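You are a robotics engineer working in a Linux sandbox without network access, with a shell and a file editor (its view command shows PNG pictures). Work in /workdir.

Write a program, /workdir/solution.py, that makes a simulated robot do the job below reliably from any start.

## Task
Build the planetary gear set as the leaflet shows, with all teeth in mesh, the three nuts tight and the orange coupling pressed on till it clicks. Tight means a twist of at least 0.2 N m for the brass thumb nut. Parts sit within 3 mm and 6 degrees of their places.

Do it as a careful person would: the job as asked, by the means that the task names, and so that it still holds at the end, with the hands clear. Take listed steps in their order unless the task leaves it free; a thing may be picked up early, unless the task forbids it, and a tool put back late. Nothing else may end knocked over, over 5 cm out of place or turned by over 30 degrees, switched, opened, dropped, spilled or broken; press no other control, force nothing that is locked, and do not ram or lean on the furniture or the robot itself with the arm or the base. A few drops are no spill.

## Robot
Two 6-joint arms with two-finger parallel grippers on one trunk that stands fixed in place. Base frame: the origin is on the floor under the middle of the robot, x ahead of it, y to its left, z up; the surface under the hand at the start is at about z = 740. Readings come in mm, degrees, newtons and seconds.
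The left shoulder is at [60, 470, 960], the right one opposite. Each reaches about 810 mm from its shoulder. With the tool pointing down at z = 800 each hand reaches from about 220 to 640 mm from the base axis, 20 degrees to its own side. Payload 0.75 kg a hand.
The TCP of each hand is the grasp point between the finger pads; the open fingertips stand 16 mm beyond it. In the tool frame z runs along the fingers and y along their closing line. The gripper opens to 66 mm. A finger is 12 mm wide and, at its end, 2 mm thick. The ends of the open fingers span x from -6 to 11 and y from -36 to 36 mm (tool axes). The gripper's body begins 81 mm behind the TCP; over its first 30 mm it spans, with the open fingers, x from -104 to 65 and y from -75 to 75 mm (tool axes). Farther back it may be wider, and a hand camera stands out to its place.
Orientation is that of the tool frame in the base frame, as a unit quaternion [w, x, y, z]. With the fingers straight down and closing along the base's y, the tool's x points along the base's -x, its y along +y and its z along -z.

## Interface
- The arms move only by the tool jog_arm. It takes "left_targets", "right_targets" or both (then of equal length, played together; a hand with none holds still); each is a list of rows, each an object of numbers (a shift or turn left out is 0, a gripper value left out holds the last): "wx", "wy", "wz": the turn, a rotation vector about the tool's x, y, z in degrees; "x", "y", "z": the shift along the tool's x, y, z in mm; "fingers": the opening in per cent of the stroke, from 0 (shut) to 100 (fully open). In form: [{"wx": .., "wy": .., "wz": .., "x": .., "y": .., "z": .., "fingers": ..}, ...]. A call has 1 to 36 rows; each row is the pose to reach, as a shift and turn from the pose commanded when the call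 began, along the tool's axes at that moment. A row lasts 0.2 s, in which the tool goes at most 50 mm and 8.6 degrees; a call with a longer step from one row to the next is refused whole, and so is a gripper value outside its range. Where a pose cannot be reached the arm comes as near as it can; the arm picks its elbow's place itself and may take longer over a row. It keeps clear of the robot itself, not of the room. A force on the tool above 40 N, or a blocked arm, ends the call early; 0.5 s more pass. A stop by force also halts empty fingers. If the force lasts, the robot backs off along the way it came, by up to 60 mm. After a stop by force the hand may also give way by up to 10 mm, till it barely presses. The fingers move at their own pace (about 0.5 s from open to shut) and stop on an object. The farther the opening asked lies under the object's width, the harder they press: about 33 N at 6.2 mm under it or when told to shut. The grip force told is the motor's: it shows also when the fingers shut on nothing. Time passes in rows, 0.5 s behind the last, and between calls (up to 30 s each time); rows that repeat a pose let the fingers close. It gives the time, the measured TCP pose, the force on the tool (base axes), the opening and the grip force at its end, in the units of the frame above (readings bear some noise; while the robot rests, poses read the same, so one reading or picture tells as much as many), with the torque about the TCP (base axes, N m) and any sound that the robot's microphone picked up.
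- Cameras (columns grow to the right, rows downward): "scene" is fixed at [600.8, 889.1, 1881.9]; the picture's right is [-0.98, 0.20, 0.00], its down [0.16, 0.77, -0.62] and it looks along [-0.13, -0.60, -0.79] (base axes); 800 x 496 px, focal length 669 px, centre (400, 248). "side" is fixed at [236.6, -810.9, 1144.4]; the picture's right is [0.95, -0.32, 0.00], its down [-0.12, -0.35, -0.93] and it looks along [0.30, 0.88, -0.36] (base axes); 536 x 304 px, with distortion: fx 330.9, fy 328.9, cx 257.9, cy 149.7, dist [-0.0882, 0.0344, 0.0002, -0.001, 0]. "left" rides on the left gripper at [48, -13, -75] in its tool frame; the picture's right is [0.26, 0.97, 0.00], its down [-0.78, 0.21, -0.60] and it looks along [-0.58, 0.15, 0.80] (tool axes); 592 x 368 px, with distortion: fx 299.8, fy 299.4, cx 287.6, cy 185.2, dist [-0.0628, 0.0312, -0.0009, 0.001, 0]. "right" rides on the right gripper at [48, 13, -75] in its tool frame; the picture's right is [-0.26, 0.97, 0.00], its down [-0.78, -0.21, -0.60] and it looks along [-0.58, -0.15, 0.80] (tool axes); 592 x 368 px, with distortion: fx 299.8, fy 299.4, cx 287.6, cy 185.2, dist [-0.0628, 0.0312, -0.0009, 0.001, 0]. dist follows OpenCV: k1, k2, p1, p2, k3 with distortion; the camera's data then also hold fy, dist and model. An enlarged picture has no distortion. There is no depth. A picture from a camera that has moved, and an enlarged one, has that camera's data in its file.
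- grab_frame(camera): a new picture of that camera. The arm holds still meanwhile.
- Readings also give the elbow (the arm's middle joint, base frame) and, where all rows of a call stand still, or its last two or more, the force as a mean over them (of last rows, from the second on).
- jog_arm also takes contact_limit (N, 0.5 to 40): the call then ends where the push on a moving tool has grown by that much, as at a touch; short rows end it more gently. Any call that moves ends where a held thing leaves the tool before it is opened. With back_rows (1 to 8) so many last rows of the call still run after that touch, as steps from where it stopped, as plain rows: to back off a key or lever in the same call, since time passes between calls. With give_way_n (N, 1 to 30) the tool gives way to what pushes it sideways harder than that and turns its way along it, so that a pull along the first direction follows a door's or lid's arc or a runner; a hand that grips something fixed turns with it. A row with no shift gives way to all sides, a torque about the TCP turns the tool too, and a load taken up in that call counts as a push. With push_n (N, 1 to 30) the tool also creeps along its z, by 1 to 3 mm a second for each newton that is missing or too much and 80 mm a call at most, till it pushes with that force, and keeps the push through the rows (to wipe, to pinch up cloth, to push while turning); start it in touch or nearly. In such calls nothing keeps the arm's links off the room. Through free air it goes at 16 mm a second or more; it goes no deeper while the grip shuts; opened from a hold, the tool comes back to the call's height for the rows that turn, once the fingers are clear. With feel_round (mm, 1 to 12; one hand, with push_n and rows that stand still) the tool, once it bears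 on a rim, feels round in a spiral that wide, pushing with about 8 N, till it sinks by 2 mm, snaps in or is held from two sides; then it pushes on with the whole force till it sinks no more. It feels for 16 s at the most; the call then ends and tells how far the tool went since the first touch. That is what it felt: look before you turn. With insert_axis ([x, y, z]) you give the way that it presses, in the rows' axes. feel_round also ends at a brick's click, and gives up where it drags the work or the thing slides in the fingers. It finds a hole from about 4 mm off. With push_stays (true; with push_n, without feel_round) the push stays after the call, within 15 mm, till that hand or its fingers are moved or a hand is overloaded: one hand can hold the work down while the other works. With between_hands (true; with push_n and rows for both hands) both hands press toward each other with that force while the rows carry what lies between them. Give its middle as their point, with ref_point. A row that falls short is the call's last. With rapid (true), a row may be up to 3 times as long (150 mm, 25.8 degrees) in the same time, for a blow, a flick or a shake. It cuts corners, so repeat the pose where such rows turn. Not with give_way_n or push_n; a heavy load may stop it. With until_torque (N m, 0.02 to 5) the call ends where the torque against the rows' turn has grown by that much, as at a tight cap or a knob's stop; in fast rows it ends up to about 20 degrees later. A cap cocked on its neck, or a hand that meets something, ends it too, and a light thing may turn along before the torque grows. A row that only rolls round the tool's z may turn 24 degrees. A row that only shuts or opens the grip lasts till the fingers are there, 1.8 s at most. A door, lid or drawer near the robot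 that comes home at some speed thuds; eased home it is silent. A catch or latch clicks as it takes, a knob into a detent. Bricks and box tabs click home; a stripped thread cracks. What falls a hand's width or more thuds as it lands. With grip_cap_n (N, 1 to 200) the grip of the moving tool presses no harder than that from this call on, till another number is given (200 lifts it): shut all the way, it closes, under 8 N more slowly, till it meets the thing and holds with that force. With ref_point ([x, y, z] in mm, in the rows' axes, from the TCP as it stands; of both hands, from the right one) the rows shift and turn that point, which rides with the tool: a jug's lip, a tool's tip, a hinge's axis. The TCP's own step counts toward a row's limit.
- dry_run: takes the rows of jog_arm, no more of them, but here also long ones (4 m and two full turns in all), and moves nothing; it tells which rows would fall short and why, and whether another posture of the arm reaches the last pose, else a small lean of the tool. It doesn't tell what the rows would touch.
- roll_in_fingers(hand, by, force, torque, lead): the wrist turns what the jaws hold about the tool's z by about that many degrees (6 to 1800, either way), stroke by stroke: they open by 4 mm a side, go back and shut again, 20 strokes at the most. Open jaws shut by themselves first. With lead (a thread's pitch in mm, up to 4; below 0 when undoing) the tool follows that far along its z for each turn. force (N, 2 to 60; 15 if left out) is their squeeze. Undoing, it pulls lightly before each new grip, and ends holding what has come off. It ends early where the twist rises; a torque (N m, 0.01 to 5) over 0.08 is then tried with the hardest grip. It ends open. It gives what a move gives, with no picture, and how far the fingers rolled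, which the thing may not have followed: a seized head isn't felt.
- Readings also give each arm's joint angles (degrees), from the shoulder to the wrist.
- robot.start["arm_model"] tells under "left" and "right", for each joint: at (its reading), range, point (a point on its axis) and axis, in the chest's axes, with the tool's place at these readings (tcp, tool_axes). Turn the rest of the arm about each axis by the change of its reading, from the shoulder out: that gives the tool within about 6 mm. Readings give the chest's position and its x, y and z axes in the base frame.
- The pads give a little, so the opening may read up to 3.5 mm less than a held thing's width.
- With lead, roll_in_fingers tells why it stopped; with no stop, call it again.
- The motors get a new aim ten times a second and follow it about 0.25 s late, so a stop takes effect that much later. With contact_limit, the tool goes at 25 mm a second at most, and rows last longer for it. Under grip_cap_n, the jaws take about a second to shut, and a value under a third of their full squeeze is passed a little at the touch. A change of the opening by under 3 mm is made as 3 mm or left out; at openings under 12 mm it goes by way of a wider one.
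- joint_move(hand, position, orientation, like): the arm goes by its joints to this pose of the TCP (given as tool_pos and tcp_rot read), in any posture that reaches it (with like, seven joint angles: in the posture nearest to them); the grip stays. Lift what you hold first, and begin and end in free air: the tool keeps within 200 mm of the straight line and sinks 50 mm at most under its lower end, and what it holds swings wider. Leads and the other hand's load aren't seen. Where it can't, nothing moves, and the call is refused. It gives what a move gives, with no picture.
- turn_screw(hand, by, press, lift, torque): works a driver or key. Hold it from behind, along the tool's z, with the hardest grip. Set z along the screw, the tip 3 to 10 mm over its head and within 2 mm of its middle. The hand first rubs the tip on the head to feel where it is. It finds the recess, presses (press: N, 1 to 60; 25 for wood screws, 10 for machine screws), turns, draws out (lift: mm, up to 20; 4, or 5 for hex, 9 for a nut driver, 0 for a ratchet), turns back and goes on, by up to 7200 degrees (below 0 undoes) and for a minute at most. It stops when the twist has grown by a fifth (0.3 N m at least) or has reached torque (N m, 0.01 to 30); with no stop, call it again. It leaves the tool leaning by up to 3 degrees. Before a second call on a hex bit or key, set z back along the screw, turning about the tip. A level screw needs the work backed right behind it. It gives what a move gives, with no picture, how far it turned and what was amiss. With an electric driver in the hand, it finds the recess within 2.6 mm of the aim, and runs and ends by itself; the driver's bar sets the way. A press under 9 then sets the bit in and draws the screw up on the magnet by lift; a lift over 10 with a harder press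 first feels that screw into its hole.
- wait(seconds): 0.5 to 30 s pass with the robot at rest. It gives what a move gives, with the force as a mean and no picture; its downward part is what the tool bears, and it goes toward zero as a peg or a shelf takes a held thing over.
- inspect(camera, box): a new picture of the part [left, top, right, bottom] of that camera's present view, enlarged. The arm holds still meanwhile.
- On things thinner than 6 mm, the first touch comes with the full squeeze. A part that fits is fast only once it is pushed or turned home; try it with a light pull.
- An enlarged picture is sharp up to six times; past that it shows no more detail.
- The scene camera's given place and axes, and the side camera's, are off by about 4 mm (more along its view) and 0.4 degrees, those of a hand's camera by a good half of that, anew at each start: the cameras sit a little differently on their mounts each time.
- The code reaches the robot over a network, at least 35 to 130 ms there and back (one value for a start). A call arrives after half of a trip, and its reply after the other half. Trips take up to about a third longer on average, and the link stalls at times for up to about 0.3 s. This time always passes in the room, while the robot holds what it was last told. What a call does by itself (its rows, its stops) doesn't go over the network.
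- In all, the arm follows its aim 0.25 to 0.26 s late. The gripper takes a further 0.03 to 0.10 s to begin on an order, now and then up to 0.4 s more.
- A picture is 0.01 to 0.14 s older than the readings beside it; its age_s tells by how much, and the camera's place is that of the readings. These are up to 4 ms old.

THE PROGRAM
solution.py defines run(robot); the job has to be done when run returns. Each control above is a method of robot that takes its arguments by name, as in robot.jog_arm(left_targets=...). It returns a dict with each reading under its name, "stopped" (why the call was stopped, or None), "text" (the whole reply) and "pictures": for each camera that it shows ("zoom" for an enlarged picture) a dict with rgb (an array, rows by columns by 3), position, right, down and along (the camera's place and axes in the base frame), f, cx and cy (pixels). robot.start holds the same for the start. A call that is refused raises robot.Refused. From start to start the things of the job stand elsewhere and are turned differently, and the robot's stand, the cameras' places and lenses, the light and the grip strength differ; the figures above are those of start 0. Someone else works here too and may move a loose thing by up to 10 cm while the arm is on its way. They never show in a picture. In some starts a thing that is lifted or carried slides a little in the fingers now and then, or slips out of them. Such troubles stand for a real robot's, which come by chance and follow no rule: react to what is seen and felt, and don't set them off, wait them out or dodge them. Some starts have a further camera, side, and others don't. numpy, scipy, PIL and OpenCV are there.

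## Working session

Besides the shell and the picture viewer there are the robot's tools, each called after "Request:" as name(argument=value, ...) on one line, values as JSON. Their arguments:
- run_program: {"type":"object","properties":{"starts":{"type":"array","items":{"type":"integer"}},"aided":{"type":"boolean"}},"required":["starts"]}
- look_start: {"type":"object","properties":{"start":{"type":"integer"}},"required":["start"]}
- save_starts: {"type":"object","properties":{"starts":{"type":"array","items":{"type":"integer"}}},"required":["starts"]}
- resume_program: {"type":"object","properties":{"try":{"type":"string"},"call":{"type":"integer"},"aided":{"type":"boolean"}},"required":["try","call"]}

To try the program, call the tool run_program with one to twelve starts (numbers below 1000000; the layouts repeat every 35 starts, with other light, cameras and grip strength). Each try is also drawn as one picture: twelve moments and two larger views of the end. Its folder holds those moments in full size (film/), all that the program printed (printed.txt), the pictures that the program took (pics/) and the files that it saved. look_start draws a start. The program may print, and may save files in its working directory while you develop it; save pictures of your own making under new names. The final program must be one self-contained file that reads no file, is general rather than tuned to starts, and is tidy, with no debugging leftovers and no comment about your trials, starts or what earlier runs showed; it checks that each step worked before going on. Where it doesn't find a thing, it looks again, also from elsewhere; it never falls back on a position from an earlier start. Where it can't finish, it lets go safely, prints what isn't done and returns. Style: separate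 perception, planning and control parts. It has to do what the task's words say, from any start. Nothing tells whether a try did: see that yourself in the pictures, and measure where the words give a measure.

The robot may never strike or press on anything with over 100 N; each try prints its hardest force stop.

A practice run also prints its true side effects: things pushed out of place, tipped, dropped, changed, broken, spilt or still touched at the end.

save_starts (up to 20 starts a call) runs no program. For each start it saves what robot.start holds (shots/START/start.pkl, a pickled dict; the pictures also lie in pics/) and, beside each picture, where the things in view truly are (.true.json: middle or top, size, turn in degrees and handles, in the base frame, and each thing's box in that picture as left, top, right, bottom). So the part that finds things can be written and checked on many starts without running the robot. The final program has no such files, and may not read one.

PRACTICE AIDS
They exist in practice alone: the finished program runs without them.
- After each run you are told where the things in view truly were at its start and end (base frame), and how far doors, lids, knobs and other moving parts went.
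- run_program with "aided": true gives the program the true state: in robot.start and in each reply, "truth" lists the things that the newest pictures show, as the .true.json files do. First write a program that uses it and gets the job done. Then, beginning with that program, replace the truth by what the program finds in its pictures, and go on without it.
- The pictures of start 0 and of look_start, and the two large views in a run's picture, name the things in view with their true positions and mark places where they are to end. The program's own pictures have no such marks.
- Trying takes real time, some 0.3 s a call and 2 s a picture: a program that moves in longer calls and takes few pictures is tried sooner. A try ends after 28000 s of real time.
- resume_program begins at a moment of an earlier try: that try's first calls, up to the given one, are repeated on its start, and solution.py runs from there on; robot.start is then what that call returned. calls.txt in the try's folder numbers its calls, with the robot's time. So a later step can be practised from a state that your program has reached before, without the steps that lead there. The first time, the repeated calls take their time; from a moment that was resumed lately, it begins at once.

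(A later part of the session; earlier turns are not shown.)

View /workdir/v/t.png

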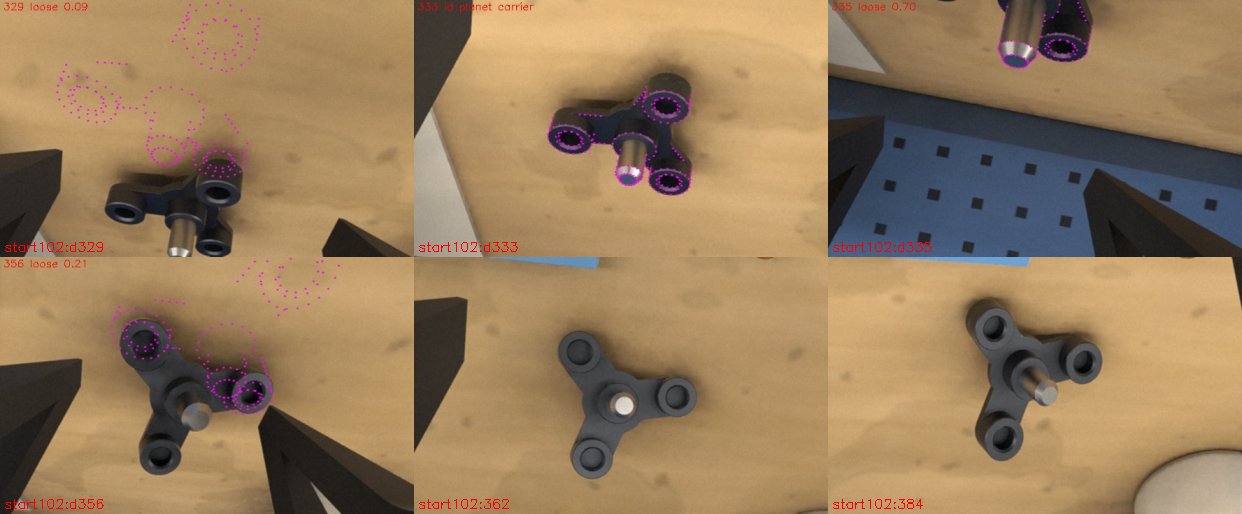

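```bash
cd /workdir; W=150 dev/lg 047_start94 0 2000 '~off|housing fit|scanned' | awk '/thumb nut is not where/{on=1} on' | head -26; W=130 dev/lg 047_start73 0 2000 'housing fit|scanned' | awk '/CARRY.*carrier top/{on=1} on' | head -24
```

```text
 414 617.4 !! MISHAP the thumb nut is not where it was
 414 617.4 SEARCH thumb nut
 417 620.7 identify (294 146) a767 r22 thumb nut [0.08, -0.67] | thumb nut 0.90 n80 planet gear 0.28 n90 planet pin 0.23 n82 0.7s
 417 620.7 CARRY right ring gear (461 -177) cost 9.7 head 36 lean 18 -> (280 10)
 420 640.8 loose 0.88 [-0.2 0.8 0.3 0.1 -0. -0.1]
 424 645.7 gripped w 12.2 F 33.0 err [-0.7 -0.6 -0.7]
 426 647.5 held 0.80 n39 [-2.7 -0.1 -0.6 -0.7 -0.3 2.6]
 428 652.6 held 0.86 n39 [-0.2 -0. -0. -0.1 0. 0.1]
 429 654.3 sink 6.0 [-0.2 -1.1 6.2 -0.3 -0.1 -0.2] F [-4.9 -8.1 -1.5]
 430 655.8 sink -3.0 [1.1 0.1 0. 0. -0.4 -0.1] F [-4.8 -6.8 0.]
 436 669.7 asm 0.70 n230 [0.2 -0.1 0.1] carrier 0.69 60.6
 437 669.7 seated 0.85 n81 [-0.1 0. 1. 0. 0.5 -0.7]
 438 669.7 seated 0.83 n80 [-0.1 0.1 0.6 -0.2 -0.2 0.3]
 439 669.7 seated 0.85 n75 [-0.1 -0. 0.5 0.4 -0.6 -1.1]
 439 669.7 MESH True [0.8, 0.8, 2.7] carrier 0.69 60.6
 439 669.7 MOUNT left ring gear (281 11) cost 3.4 head -57 lean 12 -> (451 166)
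 441 675.1 loose 0.87 [-0.1 -0.7 -0.3 0. 0. 0.8]
 444 679.1 gripped w 12.2 F 33.5 err [-0.2 0.6 -1.6]
 446 680.8 held 0.84 n28 [0.2 0.7 -1.3 -0.4 -1.2 -0.5]
 448 687.1 held 0.82 n28 [0.2 0.1 -0.5 0.2 -0.6 -0.1]
 450 689.0 held 0.83 n28 [-0. -0. 0. -0. 0. 0.]
 451 689.0 align [0.2 1.3 54.8 0.3 -0.2 -0.2] asm 0.66 n63 [0.4 0. -0.1] carrier 0.65 60.1
 453 690.4 align [-0.8 1.2 52.6 0.2 0.2 -0.2] asm 0.70 n58 [0.3 -0.1 0.1] carrier 0.65 60.4
 455 691.6 align [-0.2 -0. 52.5 -0.1 0.1 -0.] asm 0.69 n59 [0.3 0.1 0.1] carrier 0.63 60.3
 456 693.7 sink 40.0 [0.1 -0.4 39.8 -0. 0.2 0.3] F [-0.9 0. -2.7]
 457 693.7 held 0.85 n28 [0. -0.1 -0.1 -0.1 -0.1 0.]
 673 1114.4 CARRY right carrier top (771 -314) cost 13.1 head 12 lean 47 -> (590 -550)
 675 1118.8 loose 0.82 [-4.6 -1.8 0.4 -0. 0.2 -0.]
 678 1122.8 gripped w 28.7 F 32.3 err [0.9 -1.3 1.3]
 679 1124.6 ~off r [-0.3 -2.2 -3.4] [-0.04, 0.22, 0.2, -1.27, -0.34, 1.02] sag [0.0, 0.1, 0.0, -0.4, 0.4, 0.2] True
 680 1124.6 held 0.70 n127 [-0.7 -0.1 -0.1 -0.4 -0.1 0.]
 682 1127.9 ~off r [57.6 221. 41.1] [6.73, -13.85, 19.39, 1.09, -65.09, -65.84] sag [0.0, -4.0, 4.0, 0.3, -4.0, -4.0] True
 683 1127.9 held 0.67 n127 [0.1 0. -0. 0.2 0. 0.4]
 686 1144.7 sink 6.0 [-10.7 111.9 31.9 -1.4 -2.2 30.] F [-12.5 -3. 3.1]
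 688 1158.1 sink -3.0 [-11.5 116.4 37. -0.2 -2.3 30.2] F [-11. -2.9 2.2]
 690 1172.2 sink -6.0 [-10.3 108.9 19. -1.9 -2.5 30.1] F [-8.5 -1.4 2.8]
 690 1172.2 !! MISHAP the carrier top does not come down on the table
 693 1183.1 ~off r [-5. 79. 63.9] [24.07, 14.76, -54.3, -56.0, 44.18, 60.02] sag [4.0, 4.0, -4.0, -4.0, 4.0, 4.0] True
 694 1183.1 held 0.35 n131 [-3.4 3. 1. 5.5 14.5 3.7]
 696 1190.4 sink 6.0 [4.7 27.6 67.3 18.4 26.8 -5.3] F [16.7 -1.6 -4.3]
 698 1199.9 sink -3.0 [0.6 31.5 60.9 18.4 27.3 -5.2] F [14.3 -2.3 -3.6]
 700 1209.1 sink -6.0 [0.2 32.5 59.1 18. 27.2 -5.] F [14. -1.3 -4.2]
 700 1209.1 !! MISHAP the carrier top does not come down on the table
 702 1212.3 ~off r [2. 29.6 107.2] [21.46, 15.97, -64.99, -65.71, 55.66, 64.31] sag [4.0, 4.0, -4.0, -4.0, 4.0, 4.0] True
 703 1212.3 held 0.31 n139 [-6.5 4.3 1.9 5.8 15.7 4.3]
 705 1221.0 sink 6.0 [-35.8 35.6 79.5 16.7 27.1 -6.8] F [13.9 -1.5 -3.7]
 707 1232.1 sink -3.0 [-40.7 33.1 78.5 15.6 27.3 -6.8] F [8.4 -0.6 -2.1]
 709 1243.5 sink -6.0 [-42.2 34.2 76.5 15.6 27.2 -7.1] F [7.7 -1. -1.8]
 709 1243.5 !! MISHAP the carrier top does not come down on the table
 711 1247.2 ~off r [16.5 57.7 166.7] [28.1, 12.73, -69.62, -72.11, 59.28, 68.36] sag [4.0, 4.0, -4.0, -4.0, 4.0, 4.0] True
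```

```bash
cd /workdir; wc -l src/*.py; cat src/a_geometry.py src/b_kinematics.py src/j_arm.py
```

```text
   125 src/a_geometry.py
   105 src/b_kinematics.py
   156 src/c_shape.py
   174 src/d_parts.py
   219 src/e_fit.py
    42 src/f_calib.py
   154 src/g_find.py
   198 src/h_bench.py
   412 src/i_plan.py
   124 src/j_arm.py
   463 src/k_hand.py
   240 src/l_job.py
  2412 total
"""Builds the planetary gear set with two soft arms and their hand cameras.

Parts of the file: geometry, the parts' shapes, perception, planning, control, and the job itself.
Lengths are in mm and angles in degrees unless a name says otherwise. A pose is a 4 x 4 matrix.
"""
import collections
import copy
import functools
import itertools
import math
import re

import cv2
import numpy as np
from scipy.spatial import ConvexHull, cKDTree
from scipy.spatial.transform import Rotation

cv2.setNumThreads(1)

# ======================================================================== geometry

UP = np.array([0.0, 0.0, 1.0])


def turn(vector):
    """Rotation matrix of a rotation vector given in degrees."""
    return cv2.Rodrigues(np.radians(np.asarray(vector, float)))[0]


def turn_vector(matrix):
    """Rotation vector, in degrees, of a rotation matrix."""
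    return Rotation.from_matrix(matrix).as_rotvec(degrees=True)


def about_x(angle):
    return turn([angle, 0, 0])


def about_y(angle):
    return turn([0, angle, 0])


def about_z(angle):
    return turn([0, 0, angle])


def pose(rotation=None, position=(0, 0, 0)):
    matrix = np.eye(4)
    if rotation is not None:
        matrix[:3, :3] = rotation
    matrix[:3, 3] = position
    return matrix


def inverse(matrix):
    return pose(matrix[:3, :3].T, -matrix[:3, :3].T @ matrix[:3, 3])


def apply(matrix, points):
    return np.asarray(points, float) @ matrix[:3, :3].T + matrix[:3, 3]


def shifted(matrix, by):
    return pose(matrix[:3, :3], matrix[:3, 3] + by)


def twist_pose(twist):
    """Pose of a shift and a rotation vector, given as six numbers."""
    return pose(turn(twist[3:]), twist[:3])


def pose_twist(matrix):
    return np.r_[matrix[:3, 3], turn_vector(matrix[:3, :3])]


def unit(vector):
    vector = np.asarray(vector, float)
    return vector / max(np.linalg.norm(vector), 1e-9)


def polar(radius, angle, z=0.0):
    return np.array([radius * math.cos(math.radians(angle)), radius * math.sin(math.radians(angle)), z])


def bearing_of(vector):
    return math.degrees(math.atan2(vector[1], vector[0]))


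def yaw_of(matrix):
    return bearing_of(matrix[:3, 0])


def wrap(angle, period=360.0):
    return (angle + period / 2) % period - period / 2


def angle_between(a, b):
    return math.degrees(math.acos(np.clip(unit(a) @ unit(b), -1, 1)))


def aligning(a, b):
    """The smallest rotation that takes direction a to direction b."""
    return turn(unit(np.cross(a, b)) * angle_between(a, b))


def upright(position, yaw=0.0):
    return pose(about_z(yaw), position)


def ball(centre, radius):
    """Six points that span a ball."""
    return centre + radius * np.vstack([np.eye(3), -np.eye(3)])


def gaps_to(outline, points):
    """How far each of the points lies outside the convex hull of an outline, seen from above."""
    planes = ConvexHull(outline[:, :2]).equations
    return (points[..., :2] @ planes[:, :2].T + planes[:, 2]).max(-1)


def between(start, end, step=30.0, swing=6.0):
    """Poses from start to end, at most step and swing apart."""
    shift, rotation = end[:3, 3] - start[:3, 3], turn_vector(end[:3, :3] @ start[:3, :3].T)
    count = max(1, math.ceil(np.linalg.norm(shift) / step), math.ceil(np.linalg.norm(rotation) / swing))
    return [pose(turn(rotation * k) @ start[:3, :3], start[:3, 3] + shift * k) for k in np.arange(1, count + 1) / count]


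# ======================================================================== the arms' geometry

TABLE = 740.0
DOWN = np.diag([-1.0, 1.0, -1.0])                  # the tool with its fingers straight down
POINTING = np.array([[0, 0, 1.0], [0, 1, 0], [-1, 0, 0]])
SHOULDERS = {'left': np.array([60.0, 470.0, 960.0]), 'right': np.array([60.0, -470.0, 960.0])}
UPPER_ARM, FOREARM, HAND = np.array([59.55, 0.0, 300.0]), 300.0, 199.73
JOINT_LOW, JOINT_HIGH = np.array([-150, -90, 19, -120, 9, -165]), np.array([150, 69, 150, 120, 122, 165])
MOUNTS = {'left': twist_pose([47.79, -12.69, -74.18, -31.146, -23.974, 72.444]),      # the cameras, in the tool's frame
          'right': twist_pose([47.63, 12.66, -75.35, -25.665, -33.362, 100.802])}
STROKE, TIP = 66.0, 16.0                           # the gripper's opening; the fingertips beyond the TCP


def chain(side, joints):
    """The tool's pose at these joint angles, and a point on each joint's axis with its direction."""
    shoulder, waist = SHOULDERS[side], about_z(joints[0])
    upper = waist @ about_y(joints[1])
    elbow = shoulder + upper @ UPPER_ARM
    fore = upper @ about_y(joints[2] - 90) @ about_x(joints[3])
    wrist = elbow + fore[:, 0] * FOREARM
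    hand = fore @ about_y(joints[4]) @ about_x(joints[5])
    points = np.array([shoulder, shoulder, elbow, elbow, wrist, wrist])
    axes = np.array([UP, waist[:, 1], waist[:, 1], fore[:, 0], fore[:, 1], hand[:, 0]])
    return pose(hand @ POINTING, wrist + hand[:, 0] * HAND), points, axes


def solve_joints(side, tool):
    """Joint angles for a pose of the tool; beyond the arm's reach, those of the stretched arm."""
    x, y, z = tool[:3, 3] - tool[:3, 2] * HAND - SHOULDERS[side]
    upper, bend = math.hypot(*UPPER_ARM), math.atan2(UPPER_ARM[0], UPPER_ARM[2])
    span = min(max(math.hypot(x, y, z), 20.0), upper + FOREARM - 1e-6)
    lift = math.acos((upper ** 2 + span ** 2 - FOREARM ** 2) / (2 * upper * span)) + math.atan2(z, math.hypot(x, y))
    inner = math.acos((upper ** 2 + FOREARM ** 2 - span ** 2) / (2 * upper * FOREARM))
    arm = np.degrees([math.atan2(y, x), math.pi / 2 - bend - lift, math.pi - inner + bend])
    m = (about_z(arm[0]) @ about_y(arm[1] + arm[2] - 90)).T @ tool[:3, :3] @ POINTING.T
    wrist = [math.atan2(m[1, 0], -m[2, 0]), math.acos(min(max(m[0, 0], -1), 1)), math.atan2(m[0, 1], m[0, 2])]
    return np.r_[arm, np.degrees(wrist)]


def within_limits(joints):
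    return bool(np.all(joints > JOINT_LOW) and np.all(joints < JOINT_HIGH))


def shoulder_load(side, joints, weight=0.0):
    """The torque, in N m, with which the arm and a weight in its hand bear on the shoulder."""
    tool, points, _ = chain(side, joints)
    return np.array([points[2], points[4], tool[:3, 3]] - points[0]) @ polar(1, joints[0]) @ [9.2, 12.5, weight] / 1000


def trunk_gap(tool):
    """How far the gripper stays in front of the space that the robot keeps free round its own body."""
    points = apply(tool, Gripper.UNDERSIDE[:10])
    return float(np.min(points[:, 0] - np.interp(points[:, 2], (820, 980), (188, 110))))


def leaning(heading, lean=0.0):
    """The tool with its camera's side away from heading and its fingers leaning toward heading."""
    return about_z(heading) @ about_y(-lean) @ DOWN


def twists_at(frame, points, axes):
    """Twists, in this frame, of turning by one degree about each of the axes."""
    shifts = np.radians(np.cross(axes, frame[:3, 3] - points))
    return np.hstack([shifts @ frame[:3, :3], axes @ frame[:3, :3]]).T


def twists_from(frame, other):
    """The matrix that takes a small twist in the other frame to the same motion in this frame."""
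    shifts = np.vstack([frame[:3, :3].T @ other[:3, :3], np.zeros((3, 3))])
    return np.hstack([shifts, twists_at(frame, other[:3, 3], other[:3, :3].T)])


class ArmModel:
    """Where an arm's tool and camera truly are: errors of its base, its joints' zeros and its camera's mount."""

    SPREAD = np.array([5, 5, 2, 0.4, 0.4, 0.4, 1, 1, 1.5, 3, 3, 3, 2, 2, 2, 0.25, 0.25, 0.25])

    def __init__(self, side):
        self.side = side
        self.adopt(np.zeros(18))

    def adopt(self, errors):
        shoulder = pose(position=SHOULDERS[self.side])
        self.errors, self.zeros = errors, errors[6:12]
        self.base = shoulder @ twist_pose(errors[:6]) @ inverse(shoulder)
        self.mount = MOUNTS[self.side] @ twist_pose(errors[12:])

    def tool(self, joints):
        return self.base @ chain(self.side, joints + self.zeros)[0]

    def joints_for(self, tool):
        return solve_joints(self.side, inverse(self.base) @ tool) - self.zeros

    def reaches(self, tool):
        joints = self.joints_for(tool)
        return within_limits(joints) and within_limits(joints + self.zeros) and trunk_gap(chain(self.side, joints)[0]) > 0

    def sensitivity(self, joints, frame):
        """How each error moves the camera, as twists in the given frame."""
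        tool, points, axes = chain(self.side, joints + self.zeros)
        return np.hstack([twists_from(frame, pose(position=SHOULDERS[self.side])),
                          twists_at(frame, apply(self.base, points), axes @ self.base[:3, :3].T),
                          twists_from(frame, self.base @ tool @ self.mount)])


# ======================================================================== control

class Arm:
    """One arm with its gripper and camera. It is told true poses, and makes up for the joints' sag and friction."""

    STIFFNESS = np.array([1.05, 4.0, 4.0, 1.0, 2.5, 0.5])        # of the joints, in N m a degree

    def __init__(self, robot, model):
        self.robot, self.model, self.side = robot, model, model.side
        start = robot.start['pictures'][self.side]
        self.lens = float(start['f']), np.array([start['cx'], start['cy']]), np.array(start['rgb'].shape[1::-1])
        self.extra_sag, self.extra_friction, self.sounds = np.zeros(6), np.zeros(6), []
        self.note(robot.start)
        self.lose_track()

    def read_pose(self, reply):
        w, x, y, z = reply[self.side + '_tcp_rot']
        return pose(Rotation.from_quat([x, y, z, w]).as_matrix(), reply[self.side + '_tool_pos'])

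    def note(self, reply):
        self.reply, self.joints = reply, solve_joints(self.side, self.read_pose(reply))
        self.width, self.force = reply[self.side + '_gripper_width'], np.array(reply[self.side + '_wrist_force'])
        self.sounds += re.findall(r'\w+', str(reply.get('heard', '')))

    @property
    def tool(self):
        return self.model.tool(self.joints)

    def droop(self, joints):
        """How far each joint sags from its command, and how far friction makes it trail."""
        load = shoulder_load(self.side, joints)
        sag = np.array([0, 0.139 * load + 0.06, 0.35, 0, 0, 0]) + self.extra_sag
        friction = np.array([0.12, 0.315 + 0.062 * abs(load), 0.3, 0.1, 0.25, 0.15]) + self.extra_friction
        return sag, np.maximum(friction, 0.03)

    def lose_track(self, stopped=False):
        """Guesses the commanded pose after a call that changed it by itself."""
        sag = 0 if stopped else self.droop(self.joints)[0]
        self.command, self.tracked = chain(self.side, self.joints - sag)[0], False

    def anchor(self):
        """In free air: tells the commanded pose outright, so that it is known again."""
        if not self.tracked:
            x, y, z, w = Rotation.from_matrix(self.command[:3, :3]).as_quat()
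            try:
                self.note(self.robot.joint_move(hand=self.side, position=self.command[:3, 3].tolist(),
                                                orientation=[float(w), float(x), float(y), float(z)]))
                self.tracked = True
            except self.robot.Refused:
                pass

    def send(self, commands, opening=None, **options):
        """Plays commanded poses as rows; gives the reason if the call was stopped."""
        steps = []
        for command in commands:
            steps += between(steps[-1] if steps else self.command, command, 48, 8.3)
        for first in range(0, len(steps), 36):
            rows = [dict(zip(('x', 'y', 'z', 'wx', 'wy', 'wz'), pose_twist(inverse(self.command) @ step).tolist()))
                    for step in steps[first:first + 36]]
            if opening is not None:
                rows[0]['fingers'] = float(np.clip(100 * opening / STROKE, 0, 100))
            self.note(self.robot.jog_arm(**{self.side + '_targets': rows}, **options))
            self.command = steps[first:first + 36][-1]
            if self.reply['stopped']:
                self.lose_track(stopped=True)
                return self.reply['stopped']
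            if re.search(rf'out of reach[^(]* {len(rows)} \(', self.reply['text']):
                self.lose_track()
                return 'out of reach'
        return None

    def lead_for(self, joints, force):
        """How far the joints' commands must lead for the fingertips to push with this force."""
        tool, points, axes = chain(self.side, joints)
        return np.cross(axes, apply(tool, Gripper.PINCH) - points) @ force / 1000 / self.STIFFNESS

    def follow(self, path, free=True, forces=None, **options):
        """Takes the tool along true poses, a row each, pushing with the given forces if any.

        Moves in free air teach the arm its sag and friction.
        """
        sag, friction = self.droop(self.joints)
        last = self.joints
        way = np.clip((solve_joints(self.side, self.command) + sag - last) / friction, -1, 1)
        commands = []
        for tool, force in zip(path, itertools.repeat(np.zeros(3)) if forces is None else forces):
            goal = self.model.joints_for(tool)
            (sag, friction), lead = self.droop(goal), self.lead_for(goal, force)
            way, last = np.clip(way + (goal - last) / 0.04, -1, 1), goal
            commands.append(chain(self.side, goal - sag + lead + np.clip(way + lead / 0.07, -1, 1) * friction)[0])
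        stopped = self.send(commands, **options)
        if free and forces is None and not stopped:
            miss = (self.joints - last) * (np.abs(way) > 0.99)
            scatter = np.clip(miss, -0.3, 0.3)
            self.extra_sag = np.clip(self.extra_sag + 0.3 * scatter + 0.8 * (miss - scatter), -4, 4)
            self.extra_friction = np.clip(self.extra_friction - 0.08 * scatter * way, -0.4, 0.5)
        return stopped

    def glide(self, goal, step=12.0, **options):
        """Moves straight to a pose, slowing down toward its end."""
        start = self.tool
        near = between(goal, start, min(step, 4.0), 1.5)[0]
        return self.follow(between(start, near, step) + between(near, goal, 2.0, 0.8), **options)

    def grip(self, opening, **options):
        """Moves the fingers alone."""
        return self.send([self.command], opening, **options)

    def look(self, points=None, margin=0.1):
        """A picture from the hand's camera, enlarged round the given points."""
        focal, centre, size = self.lens
        low, high = np.zeros(2), size
        if points is not None:
            seen = apply(inverse(self.tool @ self.model.mount), points)
            pixels = np.clip(seen[:, :2] / np.maximum(seen[:, 2:], 1) * focal + centre, 0, size)
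            low, high = pixels.min(0), pixels.max(0)
        box = size * np.clip(np.max((high - low) / size) * (1 + 2 * margin), 1 / 6, 1)
        corner = np.clip((low + high - box) / 2, 0, size - box)
        reply = self.robot.inspect(camera=self.side, box=[int(v) for v in np.r_[corner, corner + box]])
        picture = Picture(reply['pictures']['zoom'], self.model, self.width)
        self.joints = picture.joints
        return picture
```

```bash
cd /workdir; cat src/i_plan.py
```

```text
# ======================================================================== planning

Grasp = collections.namedtuple('Grasp', 'cost heading lean side')
Plan = collections.namedtuple('Plan', 'cost action arm thing grasp goal blockers ground', defaults=((), None))
LEANS = (0, 6, 12, 18, 24, 30, 36, 41, 44, 47, 50, 53)
MOST_LOAD = 11.3                                    # N m; the shoulder lifts little more than this
TIGHTNESS = {7.0: 0.0, 4.0: 0.3, 2.0: 1.2, 0.7: 4.0, 0.0: math.inf}
WALLS = {HOUSING: 51.0, RING: 49.9}                 # what is too wide for the gripper is taken by its wall
EXTRA_MOVE = 3.0                                    # the cost of carrying a part once more


def cheapest(plans):
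    return min((plan for plan in plans if plan and plan.cost < math.inf), key=lambda plan: plan.cost, default=None)


def reach_of(side, point):
    return np.linalg.norm((point - SHOULDERS[side])[..., :2], axis=-1)


def viewpoint(model, point, distance, lean=0.0, swing=0.0, roll=0.0, bank=0.0):
    """A pose of the tool, as near to the wish as the arm allows, from which its camera sees a point over the fingertips."""
    heading = bearing_of(point - SHOULDERS[model.side])
    for farther, more, share in itertools.product((0, 40, 80, 140), range(0, 48 - int(lean), 4), (1.0, 0.7, 0.4)):
        rotation = about_z(heading + swing * share) @ about_x(bank * share) @ about_y(-lean - more) @ DOWN @ about_z(roll * share)
        eye = point - rotation @ unit([-0.36, 0, 0.93]) * (distance + farther)
        tool = pose(rotation, eye - rotation @ MOUNTS[model.side][:3, 3])
        if model.reaches(tool) and model.joints_for(tool)[2] > 26 and tool[2, 3] > TABLE + 115 and tool[0, 3] < 590:
            return tool
    return None


def survey_views(model, distance):
    """Poses from which an arm's camera looks down on its share of the table."""
    sign = np.sign(SHOULDERS[model.side][1])
    aims = [SHOULDERS[model.side] * [1, 1, 0] + polar(radius, sign * angle, TABLE)
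            for radius in range(300, 800, 70) for angle in range(-70, 21, 10)]
    views = [viewpoint(model, aim, distance, -12, swing) for aim in aims if aim[0] > 250 for swing in (-35, 0, 35)]
    return [view for view in views if view is not None]


def grasp_pose(kind, placed, heading, lean, side=0):
    """The tool's pose that holds a part at this pose; side tells which side of a wide part's wall is held."""
    rotation, slant, pinch, tips = leaning(heading, lean), math.radians(lean), Gripper.PINCH, kind.grip[1]
    if kind is NUT:                                 # it is turned on the wrist's axis, and carried by its upper half
        pinch, tips = (pinch, tips + lean / 8.5) if lean else (pinch * [0, 1, 1], tips)
    spot = polar(side * WALLS.get(kind, 0), heading + 90, tips + 3 * math.cos(slant) + 5 * math.sin(slant))
    tilt = aligning(UP, placed[:3, 2])
    return pose(tilt @ rotation, placed[:3, 3] + tilt @ (spot - rotation @ pinch))


def strain(model, tool, rise, weight):
    """How awkward it is for an arm to take a weight up and down by rise over this pose."""
    poses = tool, shifted(tool, UP * rise)
    if not all(model.reaches(each) for each in poses):
        return math.inf
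    joints = np.array([model.joints_for(each) for each in poses])
    load = max(shoulder_load(model.side, each, weight) for each in joints)
    if load > MOST_LOAD:
        return math.inf
    return ((max(0.0, load - MOST_LOAD + 0.9) / 0.5) ** 2 + (max(0.0, 40 - joints[:, 2].min()) / 11) ** 2
            + (joints[0, 5] / 70) ** 2 + max(0.0, 30 - joints[:, 4].min()) / 10)


def grasp_cost(model, kind, placed, grasp, rise, spare, obstacles, weight):
    tool = grasp_pose(kind, placed, *grasp[1:])
    cost = strain(model, tool, rise, weight)
    if cost < math.inf:
        cost += TIGHTNESS[Gripper(min(kind.grip[0] + spare, STROKE)).clearance(tool, obstacles)]
    return cost


def obstacles_round(bench, thing, placed, turning=False):
    """What the gripper must miss when it holds a thing at this pose, with the ears of a thing held by its wall."""
    points = np.vstack([bench.obstacles(thing), bench.table.clutter])
    points = points[np.linalg.norm(points[:, :2] - placed[:2, 3], axis=1) < 200]
    if thing.kind in WALLS and not turning:
        crown = thing.kind.shape.crown
        points = np.vstack([points, apply(placed, crown[np.linalg.norm(crown[:, :2], axis=1) > 57])])
    return points


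def grasps(model, thing, lean, obstacles, weight):
    """The ways to take a thing with this lean, best first."""
    ahead, wide = bearing_of(thing.position - SHOULDERS[model.side]), thing.kind in WALLS
    ways = [Grasp(0.0, ahead + angle, lean, side) for angle in np.arange(-105, 106, 7.5 if wide else 15)
            for side in ((1, -1) if wide else (0,))]

    def cost(way):
        failed = sum(side == model.side and abs(wrap(heading - way.heading)) < 12 for side, heading in thing.failures)
        return lean / 8 + 0.7 * failed + grasp_cost(model, thing.kind, thing.pose, way, 20, 12, obstacles, weight)

    return sorted(way for way in (way._replace(cost=cost(way)) for way in ways) if way.cost < math.inf)


def plan_move(arms, bench, thing, goals, mounting, leans=LEANS):
    """The best way for one of the arms to take a thing and set it at one of the goals; None if there is none."""
    kind, best = thing.kind, Plan(math.inf, 'mount' if mounting else 'carry', None, thing, None, None)
    rise = kind.catches[0] + 5 if mounting else 25
    here = obstacles_round(bench, thing, thing.pose)
    there = [obstacles_round(bench, thing, goal, not mounting) for goal in goals]
    for lean, arm in itertools.product(leans, arms):
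        if lean / 8 >= best.cost or max(reach_of(arm.side, thing.position), min(reach_of(arm.side, goal[:3, 3]) for goal in goals)) > 810:
            continue
        takes = grasps(arm.model, thing, lean, here, kind.weight)
        for goal, obstacles in zip(goals, there) if takes else ():
            ahead = bearing_of(goal[:3, 3] - SHOULDERS[arm.side])
            if kind.period and mounting:
                options = [(take, ahead + wrap(take.heading + yaw_of(goal) - yaw_of(thing.pose) - ahead, kind.period) + extra)
                           for take in takes for extra in (0, -kind.period, kind.period)]
            else:
                options = [(takes[0], ahead + angle) for angle in range(-105, 106, 15)]
            for take, heading in options:
                if take.cost < best.cost and abs(heading - ahead) < 110:
                    cost = take.cost + grasp_cost(arm.model, kind, goal, take._replace(heading=heading), rise, 6, obstacles, kind.weight)
                    if cost < best.cost:
                        placed = upright(goal[:3, 3], yaw_of(thing.pose) + heading - take.heading)
                        best = best._replace(cost=cost, arm=arm, grasp=take, goal=placed)
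    return cheapest([best])


def plan_mounting(arms, bench, thing):
    """The best way to take a part straight to its place."""
    return plan_move(arms, bench, thing, bench.slots(thing.kind), True, (0,) if thing.kind is NUT else LEANS)


def price_of(blockers):
    return sum(EXTRA_MOVE * max(1.0, blocker.kind.weight / 2) for blocker in blockers)


def with_blockers(plan, movable, *later):
    """The plan with those of the movable parts that are in its way or in that of the later plans."""
    moves, kind = [plan, *later], plan.thing.kind
    tools = [grasp_pose(kind, move.thing.pose, *move.grasp[1:]) for move in moves]
    tools += [move.goal @ inverse(move.thing.pose) @ tool for move, tool in zip(moves, tools)]
    gripper, landing = Gripper(min(kind.grip[0] + 12, STROKE)), apply(plan.goal, kind.shape.crown)
    blockers = [other for other in movable if min(gripper.clearance(tool, other.crown) for tool in tools) < 2
                or plan.action == 'carry' and gaps_to(landing, other.crown).min() < 10]
    swept = np.vstack([apply(tool, Gripper.UNDERSIDE * share) for tool in tools for share in np.linspace(0.2, 1, 5)])
    ground = np.vstack([landing, swept[swept[:, 2] < TABLE + 25 + max([other.kind.height for other in blockers], default=0)]])
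    return plan._replace(cost=plan.cost + price_of(blockers), blockers=blockers, ground=ground)


def free_spots(bench, thing, costs_of, count, keep_off=()):
    """A few places on the table, well apart, with room for this thing and the fingers; the cheapest first."""
    radius = 0.8 * thing.kind.radius if thing.kind.period else thing.kind.radius
    spots = TableMap.CELLS[::2, ::2][bench.table.room[::2, ::2] > min(0.6 * radius + 24, 47)]
    middles = [other.position for other in bench.things if other is not thing]
    taken = np.vstack([bench.obstacles(thing), bench.table.clutter, middles, *keep_off])
    gaps = cKDTree(taken[:, :2]).query(spots[:, :2])[0] - thing.kind.radius
    cramped = (np.maximum(0, 45 - gaps) / 18) ** 2 + (np.maximum(0, 285 - spots[:, 0]) / 22) ** 2
    costs = np.where((gaps > 10) & (spots[:, 0] > 245), costs_of(spots) + cramped, math.inf)
    chosen = []
    while len(chosen) < count and len(spots) and costs.min() < math.inf:
        chosen.append(spots[costs.argmin()])
        costs[np.linalg.norm(spots - chosen[-1], axis=1) < 30] = math.inf
    return chosen


def stretch(side, kind, points):
    """A rough cost of handling a kind of part at these points."""
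    reach = reach_of(side, points)
    return (np.maximum(0, reach - 570 + 18 * kind.weight) / 35) ** 2 + (np.maximum(0, 300 - reach) / 35) ** 2


def plan_relay(arms, builder, bench, thing, movable=()):
    """The best way to bring a part to a spot from which the builder mounts it well; the movable parts may have to make way."""
    others = [other for other in bench.things if other is not thing and other not in movable]
    cleared, plans = bench.imagine(others + [thing]), []
    for arm in [arm for arm in arms if reach_of(arm.side, thing.position) < 810]:
        def costs_of(spots):
            least = min(reach_of(arm.side, thing.position) - 120, 640)
            crowding = sum(price_of([other]) * (np.linalg.norm(spots - other.position, axis=1) < other.kind.radius + thing.kind.radius + 15)
                           for other in movable)
            return (stretch(builder.side, thing.kind, spots) + stretch(arm.side, thing.kind, spots) + crowding
                    + (np.maximum(0, least - reach_of(arm.side, spots)) / 60) ** 2)

        for spot in free_spots(cleared, thing, costs_of, 4):
            first = plan_move([arm], cleared, thing, [upright(spot)], False)
            moved = first and Thing(thing.kind, first.goal)
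            if second := first and plan_mounting([builder], bench.imagine(others + [moved]), moved):
                plans.append(with_blockers(first._replace(cost=first.cost + second.cost + EXTRA_MOVE), movable, second))
    return cheapest(plans)


def handover_spots(builder, bench):
    """The places at which both arms can lift the ring gear, if it is on the other arm's side."""
    spots = TableMap.CELLS[::2, ::2][bench.table.room[::2, ::2] > 55]
    needed = any(ring.position[1] * SHOULDERS[builder.side][1] < 0 for ring in bench.loose(RING))
    return spots[needed & (np.maximum(reach_of('left', spots), reach_of('right', spots)) < 575)]


def handover_cost(gaps):
    """The cost of leaving only these gaps round the places at which the ring gear can be handed over."""
    return (np.maximum(0, RING.radius + 24 - gaps.max(-1)) / 5) ** 2 if gaps.size else 0.0


def plan_clearing(arms, builder, bench, thing, ground):
    """The best way to carry a part off some ground."""
    plans, handovers = [], handover_spots(builder, bench)
    for arm in [arm for arm in arms if reach_of(arm.side, thing.position) < 810]:
        def costs_of(spots):
            gaps = np.linalg.norm(spots[:, None] - handovers, axis=2) - thing.kind.radius
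            crowding = handover_cost(np.minimum(gaps, gaps_to(bench.housing.crown, handovers))) * (thing.kind is not RING)
            return (stretch(arm.side, thing.kind, spots) + np.minimum(stretch(builder.side, thing.kind, spots), EXTRA_MOVE)
                    + np.minimum(crowding, 2 * EXTRA_MOVE) + np.linalg.norm(spots - thing.position, axis=1) / 400)

        for spot in free_spots(bench, thing, costs_of, 3, [ground, [thing.position]]):
            if plan := plan_move([arm], bench, thing, [upright(spot)], False):
                plans.append(plan._replace(cost=plan.cost + costs_of(spot[None])[0]))
    return cheapest(plans)


def resting_place(model, bench, thing, hold):
    """A free place on the table for the part in an arm's fingers."""
    def costs_of(spots):
        return stretch(model.side, thing.kind, spots) + np.linalg.norm(spots - thing.position, axis=1) / 200

    def cost(placed):
        tool = placed @ inverse(hold)
        gap = Gripper(thing.kind.grip[0] + 10).clearance(tool, obstacles_round(bench, thing, placed, turning=True))
        return strain(model, tool, 25, thing.kind.weight) + TIGHTNESS[gap] + costs_of(placed[None, :3, 3])[0]

    places = [upright(spot, yaw) for spot in free_spots(bench, thing, costs_of, 8) for yaw in range(0, 360, 15)]
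    return min(places, key=cost, default=None)


def housing_cost(side, placed):
    """How badly the housing stands for the arm that is to build in it."""
    farthest = reach_of(side, apply(placed, [[*stud, 0] for stud in STUDS])).max()
    return math.inf if farthest > 582 else (max(0.0, farthest - 545) / 14) ** 2


def plan_drag(arm, bench, thing, cost_at, extra_cost):
    """The best way to draw a thing over the table toward an arm, with the parts that must make way first."""
    inward = bearing_of(SHOULDERS[arm.side] - thing.position)
    rim = thing.crown[ConvexHull(thing.crown[:, :2]).vertices]
    others = [(other, other.crown, gaps_to(rim, other.crown).min()) for other in bench.things if other is not thing
              and (not other.mounted or other is bench.housing) and other.gap_to(thing.position) < 420]
    around = obstacles_round(bench, thing, thing.pose)
    takes = [take for lean in LEANS for take in grasps(arm.model, thing, lean, around, 0.0)]
    plans = []
    for angle in range(-36, 37, 6) if takes else ():
        skews = [abs(wrap(take.heading + 90 * take.side - inward - angle)) * abs(take.side) for take in takes]
        cost, skew, take = min((take.cost + (skew / extra_cost) ** 2, skew, take) for take, skew in zip(takes, skews))
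        for distance in range(20, 250, 10):
            shift = polar(distance, inward + angle)
            goal = shifted(thing.pose, shift)
            overhang = max(0.0, 45 - bench.table.room_at(apply(goal, 0.7 * thing.kind.bounds)).min()) / 15
            total = cost + cost_at(goal) + distance / 60 + (angle / 25) ** 2 + overhang ** 2
            if total == math.inf or overhang >= 3 or total > min((plan.cost for plan in plans), default=math.inf):
                continue
            margin, blockers = 9 + skew * thing.kind.radius / 400, []
            for other, crown, gap in others:
                passing, final = gaps_to(np.vstack([rim, rim + shift]), crown).min(), gaps_to(rim + shift, crown).min()
                if passing < min(margin, gap - 0.5) or other.kind in LEAFLET and final < min(margin + 8, gap):
                    blockers.append(other)
            if all(other in bench.movable() for other in blockers):
                widened = apply(thing.pose, thing.kind.shape.crown[::2] * (1 + margin / 55))
                ground = np.vstack([widened + shift * share for share in np.linspace(0, 1, 5)])
                plans.append(Plan(total + price_of(blockers), 'drag', arm, thing, take, goal, blockers, ground))
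    return cheapest(plans)


def ways_to_take(arms, bench, thing):
    """Poses of the tool that could take a part if the housing and the other parts were out of the way."""
    fixed = bench.imagine([other for other in bench.things if other.kind is PARTS_BLOCK])
    obstacles = obstacles_round(fixed, thing, thing.pose)
    return [grasp_pose(thing.kind, thing.pose, *way[1:]) for lean in LEANS for arm in arms
            for way in grasps(arm.model, thing, lean, obstacles, thing.kind.weight)]


def plan_housing(arms, builder, bench):
    """What it takes to make an arm the builder: a drag of the housing, which may be none, and its cost."""
    def cost_at(placed):
        cost = housing_cost(builder.side, placed)
        if cost < math.inf:
            built = apply(placed, outline)
            shut_in = sum(all(gripper.clearance(tool, built) < 4 for tool in tools) for gripper, tools in far if tools)
            cost += 15 * shut_in + handover_cost(gaps_to(apply(placed, HOUSING.shape.hulls[-1]), handovers))
        return cost

    housing, handovers = bench.housing, handover_spots(builder, bench)
    outline = np.vstack([kind.shape.crown[::3] + UP * kind.seat for kind in (HOUSING, COVER, SUN)])
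    far = [(Gripper(thing.kind.grip[0] + 12), ways_to_take(arms, bench, thing)) for thing in bench.loose() if thing.kind is not RING
           and min(reach_of(arm.side, thing.position) for arm in arms) > 590 and thing.gap_to(housing.position) < 260]
    stay = Plan(cost_at(housing.pose), None, builder, housing, None, housing.pose)
    return cheapest([stay, plan_drag(builder, bench, housing, lambda goal: 2 + cost_at(goal), 22)])


def choose_builder(arms, bench):
    def cost(arm):
        plan = plan_housing(arms, arm, bench)
        fetching = sum(min(stretch(arm.side, thing.kind, thing.position), EXTRA_MOVE) for thing in bench.loose())
        return fetching + (plan.cost if plan else 100 + reach_of(arm.side, bench.housing.position))

    return min(arms, key=cost)


def plan_slide(arms, builder, bench, thing):
    """The best way to draw a part that is too far to be lifted well toward one of the arms."""
    def cost_at(arm, goal):
        return stretch(arm.side, thing.kind, goal[:3, 3]) + 15 * (arm is not builder)

    if min(stretch(arm.side, thing.kind, thing.position) for arm in arms) < 5:
        return None
    return cheapest(plan_drag(arm, bench, thing, functools.partial(cost_at, arm), 60) for arm in arms)


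def plan_rake(arms, bench, thing):
    """The best way to draw the carrier top nearer with a fingertip in one of its holes."""
    obstacles, plans = obstacles_round(bench, thing, thing.pose), []
    for arm, hole, lean in itertools.product(arms, PIN_HOLES, LEANS):
        handle = Thing(TOP_HOLE, thing.pose @ pose(position=[*hole, 0]))
        for take in grasps(arm.model, handle, lean, obstacles, 0.0):
            goal = shifted(handle.pose, polar(-45, take.heading))
            cost = take.cost + grasp_cost(arm.model, TOP_HOLE, goal, take, 20, 12, obstacles, 0.0)
            ground = np.vstack([thing.crown, apply(goal, TOP_HOLE.bounds * 2)])
            blockers = [other for other in bench.things if other is not thing and gaps_to(ground, other.crown).min() < 4]
            if all(other in bench.movable() for other in blockers):
                plans.append(Plan(cost + price_of(blockers), 'rake', arm, thing, take._replace(side=hole), goal, blockers, ground))
    return cheapest(plans)


def plan_part(arms, builder, bench, things):
    """The next step toward mounting one of these like parts; each way round is weighed only if the simpler ones are awkward."""
    plan = cheapest(plan_mounting(arms, bench, thing) for thing in things)
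    things = [plan.thing] if plan else things
    if not plan and things[0].kind is RING and (slide := plan_slide(arms, builder, bench, things[0])):
        return slide
    if not plan or plan.cost > EXTRA_MOVE + 2:
        plan = cheapest([plan] + [plan_relay(arms, builder, bench, thing) for thing in things])
    for thing in things if not plan or plan.cost > 3 * EXTRA_MOVE else ():
        movable = [other for other in bench.movable() if other is not thing]
        straight = plan_mounting(arms, bench.imagine([other for other in bench.things if other not in movable]), thing)
        plan = cheapest([plan, straight and with_blockers(straight, movable), plan_relay(arms, builder, bench, thing, movable)])
    plan = plan or cheapest(plan_slide(arms, builder, bench, thing) for thing in things)
    return plan or (plan_rake(arms, bench, things[0]) if things[0].kind is CARRIER_TOP else None)


def first_step(arms, builder, bench, plan, depth=2):
    """The plan itself, or the first step toward getting a part out of its way."""
    if not plan or not plan.blockers:
        return plan
    step = cheapest(plan_clearing(arms, builder, bench, blocker, plan.ground) for blocker in plan.blockers)
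    if step or not depth:
        return step
    slide = cheapest(plan_slide(arms, builder, bench, blocker) for blocker in plan.blockers)
    return first_step(arms, builder, bench, slide, depth - 1)


def next_step(planner, arms, builder, bench, *arguments):
    """The first step of the planner's best plan whose way can be cleared; None if there is none."""
    bench.stuck = []
    while plan := planner(arms, builder, bench, *arguments):
        if step := first_step(arms, builder, bench, plan):
            return step
        bench.stuck += plan.blockers
    return None


def within_reach(model, tool, weight=0.0):
    """The pose itself, or one as much nearer to the shoulder or farther from the trunk as the arm needs."""
    inward = unit((SHOULDERS[model.side] - tool[:3, 3]) * [1, 1, 0])
    for _ in range(60):
        joints = model.joints_for(tool)
        if joints[2] > 22 and shoulder_load(model.side, joints, weight) < MOST_LOAD + 0.2:
            break
        tool = shifted(tool, 3 * inward)
    return shifted(tool, [max(0.0, -trunk_gap(chain(model.side, joints)[0])), 0, 0])


def hover_pose(model, tool, rise, obstacles):
    """A pose at least rise over the tool's, at which the fingers can open all the way."""
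    for extra in range(0, 120, 10):
        hover = within_reach(model, shifted(tool, UP * (rise + extra)))
        if Gripper(STROKE).clearance(hover, obstacles) >= 7:
            break
    return hover


def least_height(tool, load, obstacles):
    """How high the tool must be for the points of load, given in its frame, to pass over the obstacles."""
    points = apply(tool, load)
    under = np.linalg.norm(points[:, None, :2] - obstacles[:, :2], axis=2) < 48
    tops = np.where(under, obstacles[:, 2], TABLE).max(1, initial=TABLE + 10)
    return tool[2, 3] + np.max(tops + 18 - points[:, 2])


def route(model, start, goal, bench, held, hold):
    """A path from start to goal, over the things on the table and in front of what stands behind them."""
    load, weight = Gripper.UNDERSIDE, held.kind.weight if held else 0.0
    if held:
        load = np.vstack([load, apply(hold, held.kind.bounds - UP * held.kind.sway)])
    leave, arrive, clutter = start, goal, bench.table.clutter
    if len(clutter):
        width = 60 + (2 * held.kind.radius if held else 0)
        gaps, nearest = cKDTree(clutter[:, :2]).query(np.linspace(start[:2, 3], goal[:2, 3], 25))
        if gaps.min() < min(width + 30, gaps[0] - 5, gaps[-1] - 5):
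            front = clutter[nearest, 0].min() - width
            leave, arrive = (shifted(end, [min(0.0, front - end[0, 3]), 0, 0]) for end in (start, goal))
    first, last = model.joints_for(leave), model.joints_for(arrive)
    count = math.ceil(max(np.max(np.abs(last - first) / [4, 4, 5, 5, 5, 6]), np.linalg.norm(arrive[:3, 3] - leave[:3, 3]) / 28)) + 1
    across = [pose(model.tool(first + (last - first) * share)[:3, :3], leave[:3, 3] + (arrive - leave)[:3, 3] * share)
              for share in 0.5 - 0.5 * np.cos(np.pi * np.arange(1, count + 1) / count)]
    level = between(start, leave) + across + between(arrive, goal)
    obstacles = bench.obstacles(held)[::3]
    floor = max(least_height(within_reach(model, tool, weight), load, obstacles) for tool in [start] + level)
    up, *level = (within_reach(model, shifted(tool, UP * max(0.0, floor - tool[2, 3])), weight) for tool in [start] + level)
    near = between(goal, level[-1], 5.0)[0]
    return between(start, up, 22) + level + between(level[-1], near, 18) + between(near, goal, 2.0)
```

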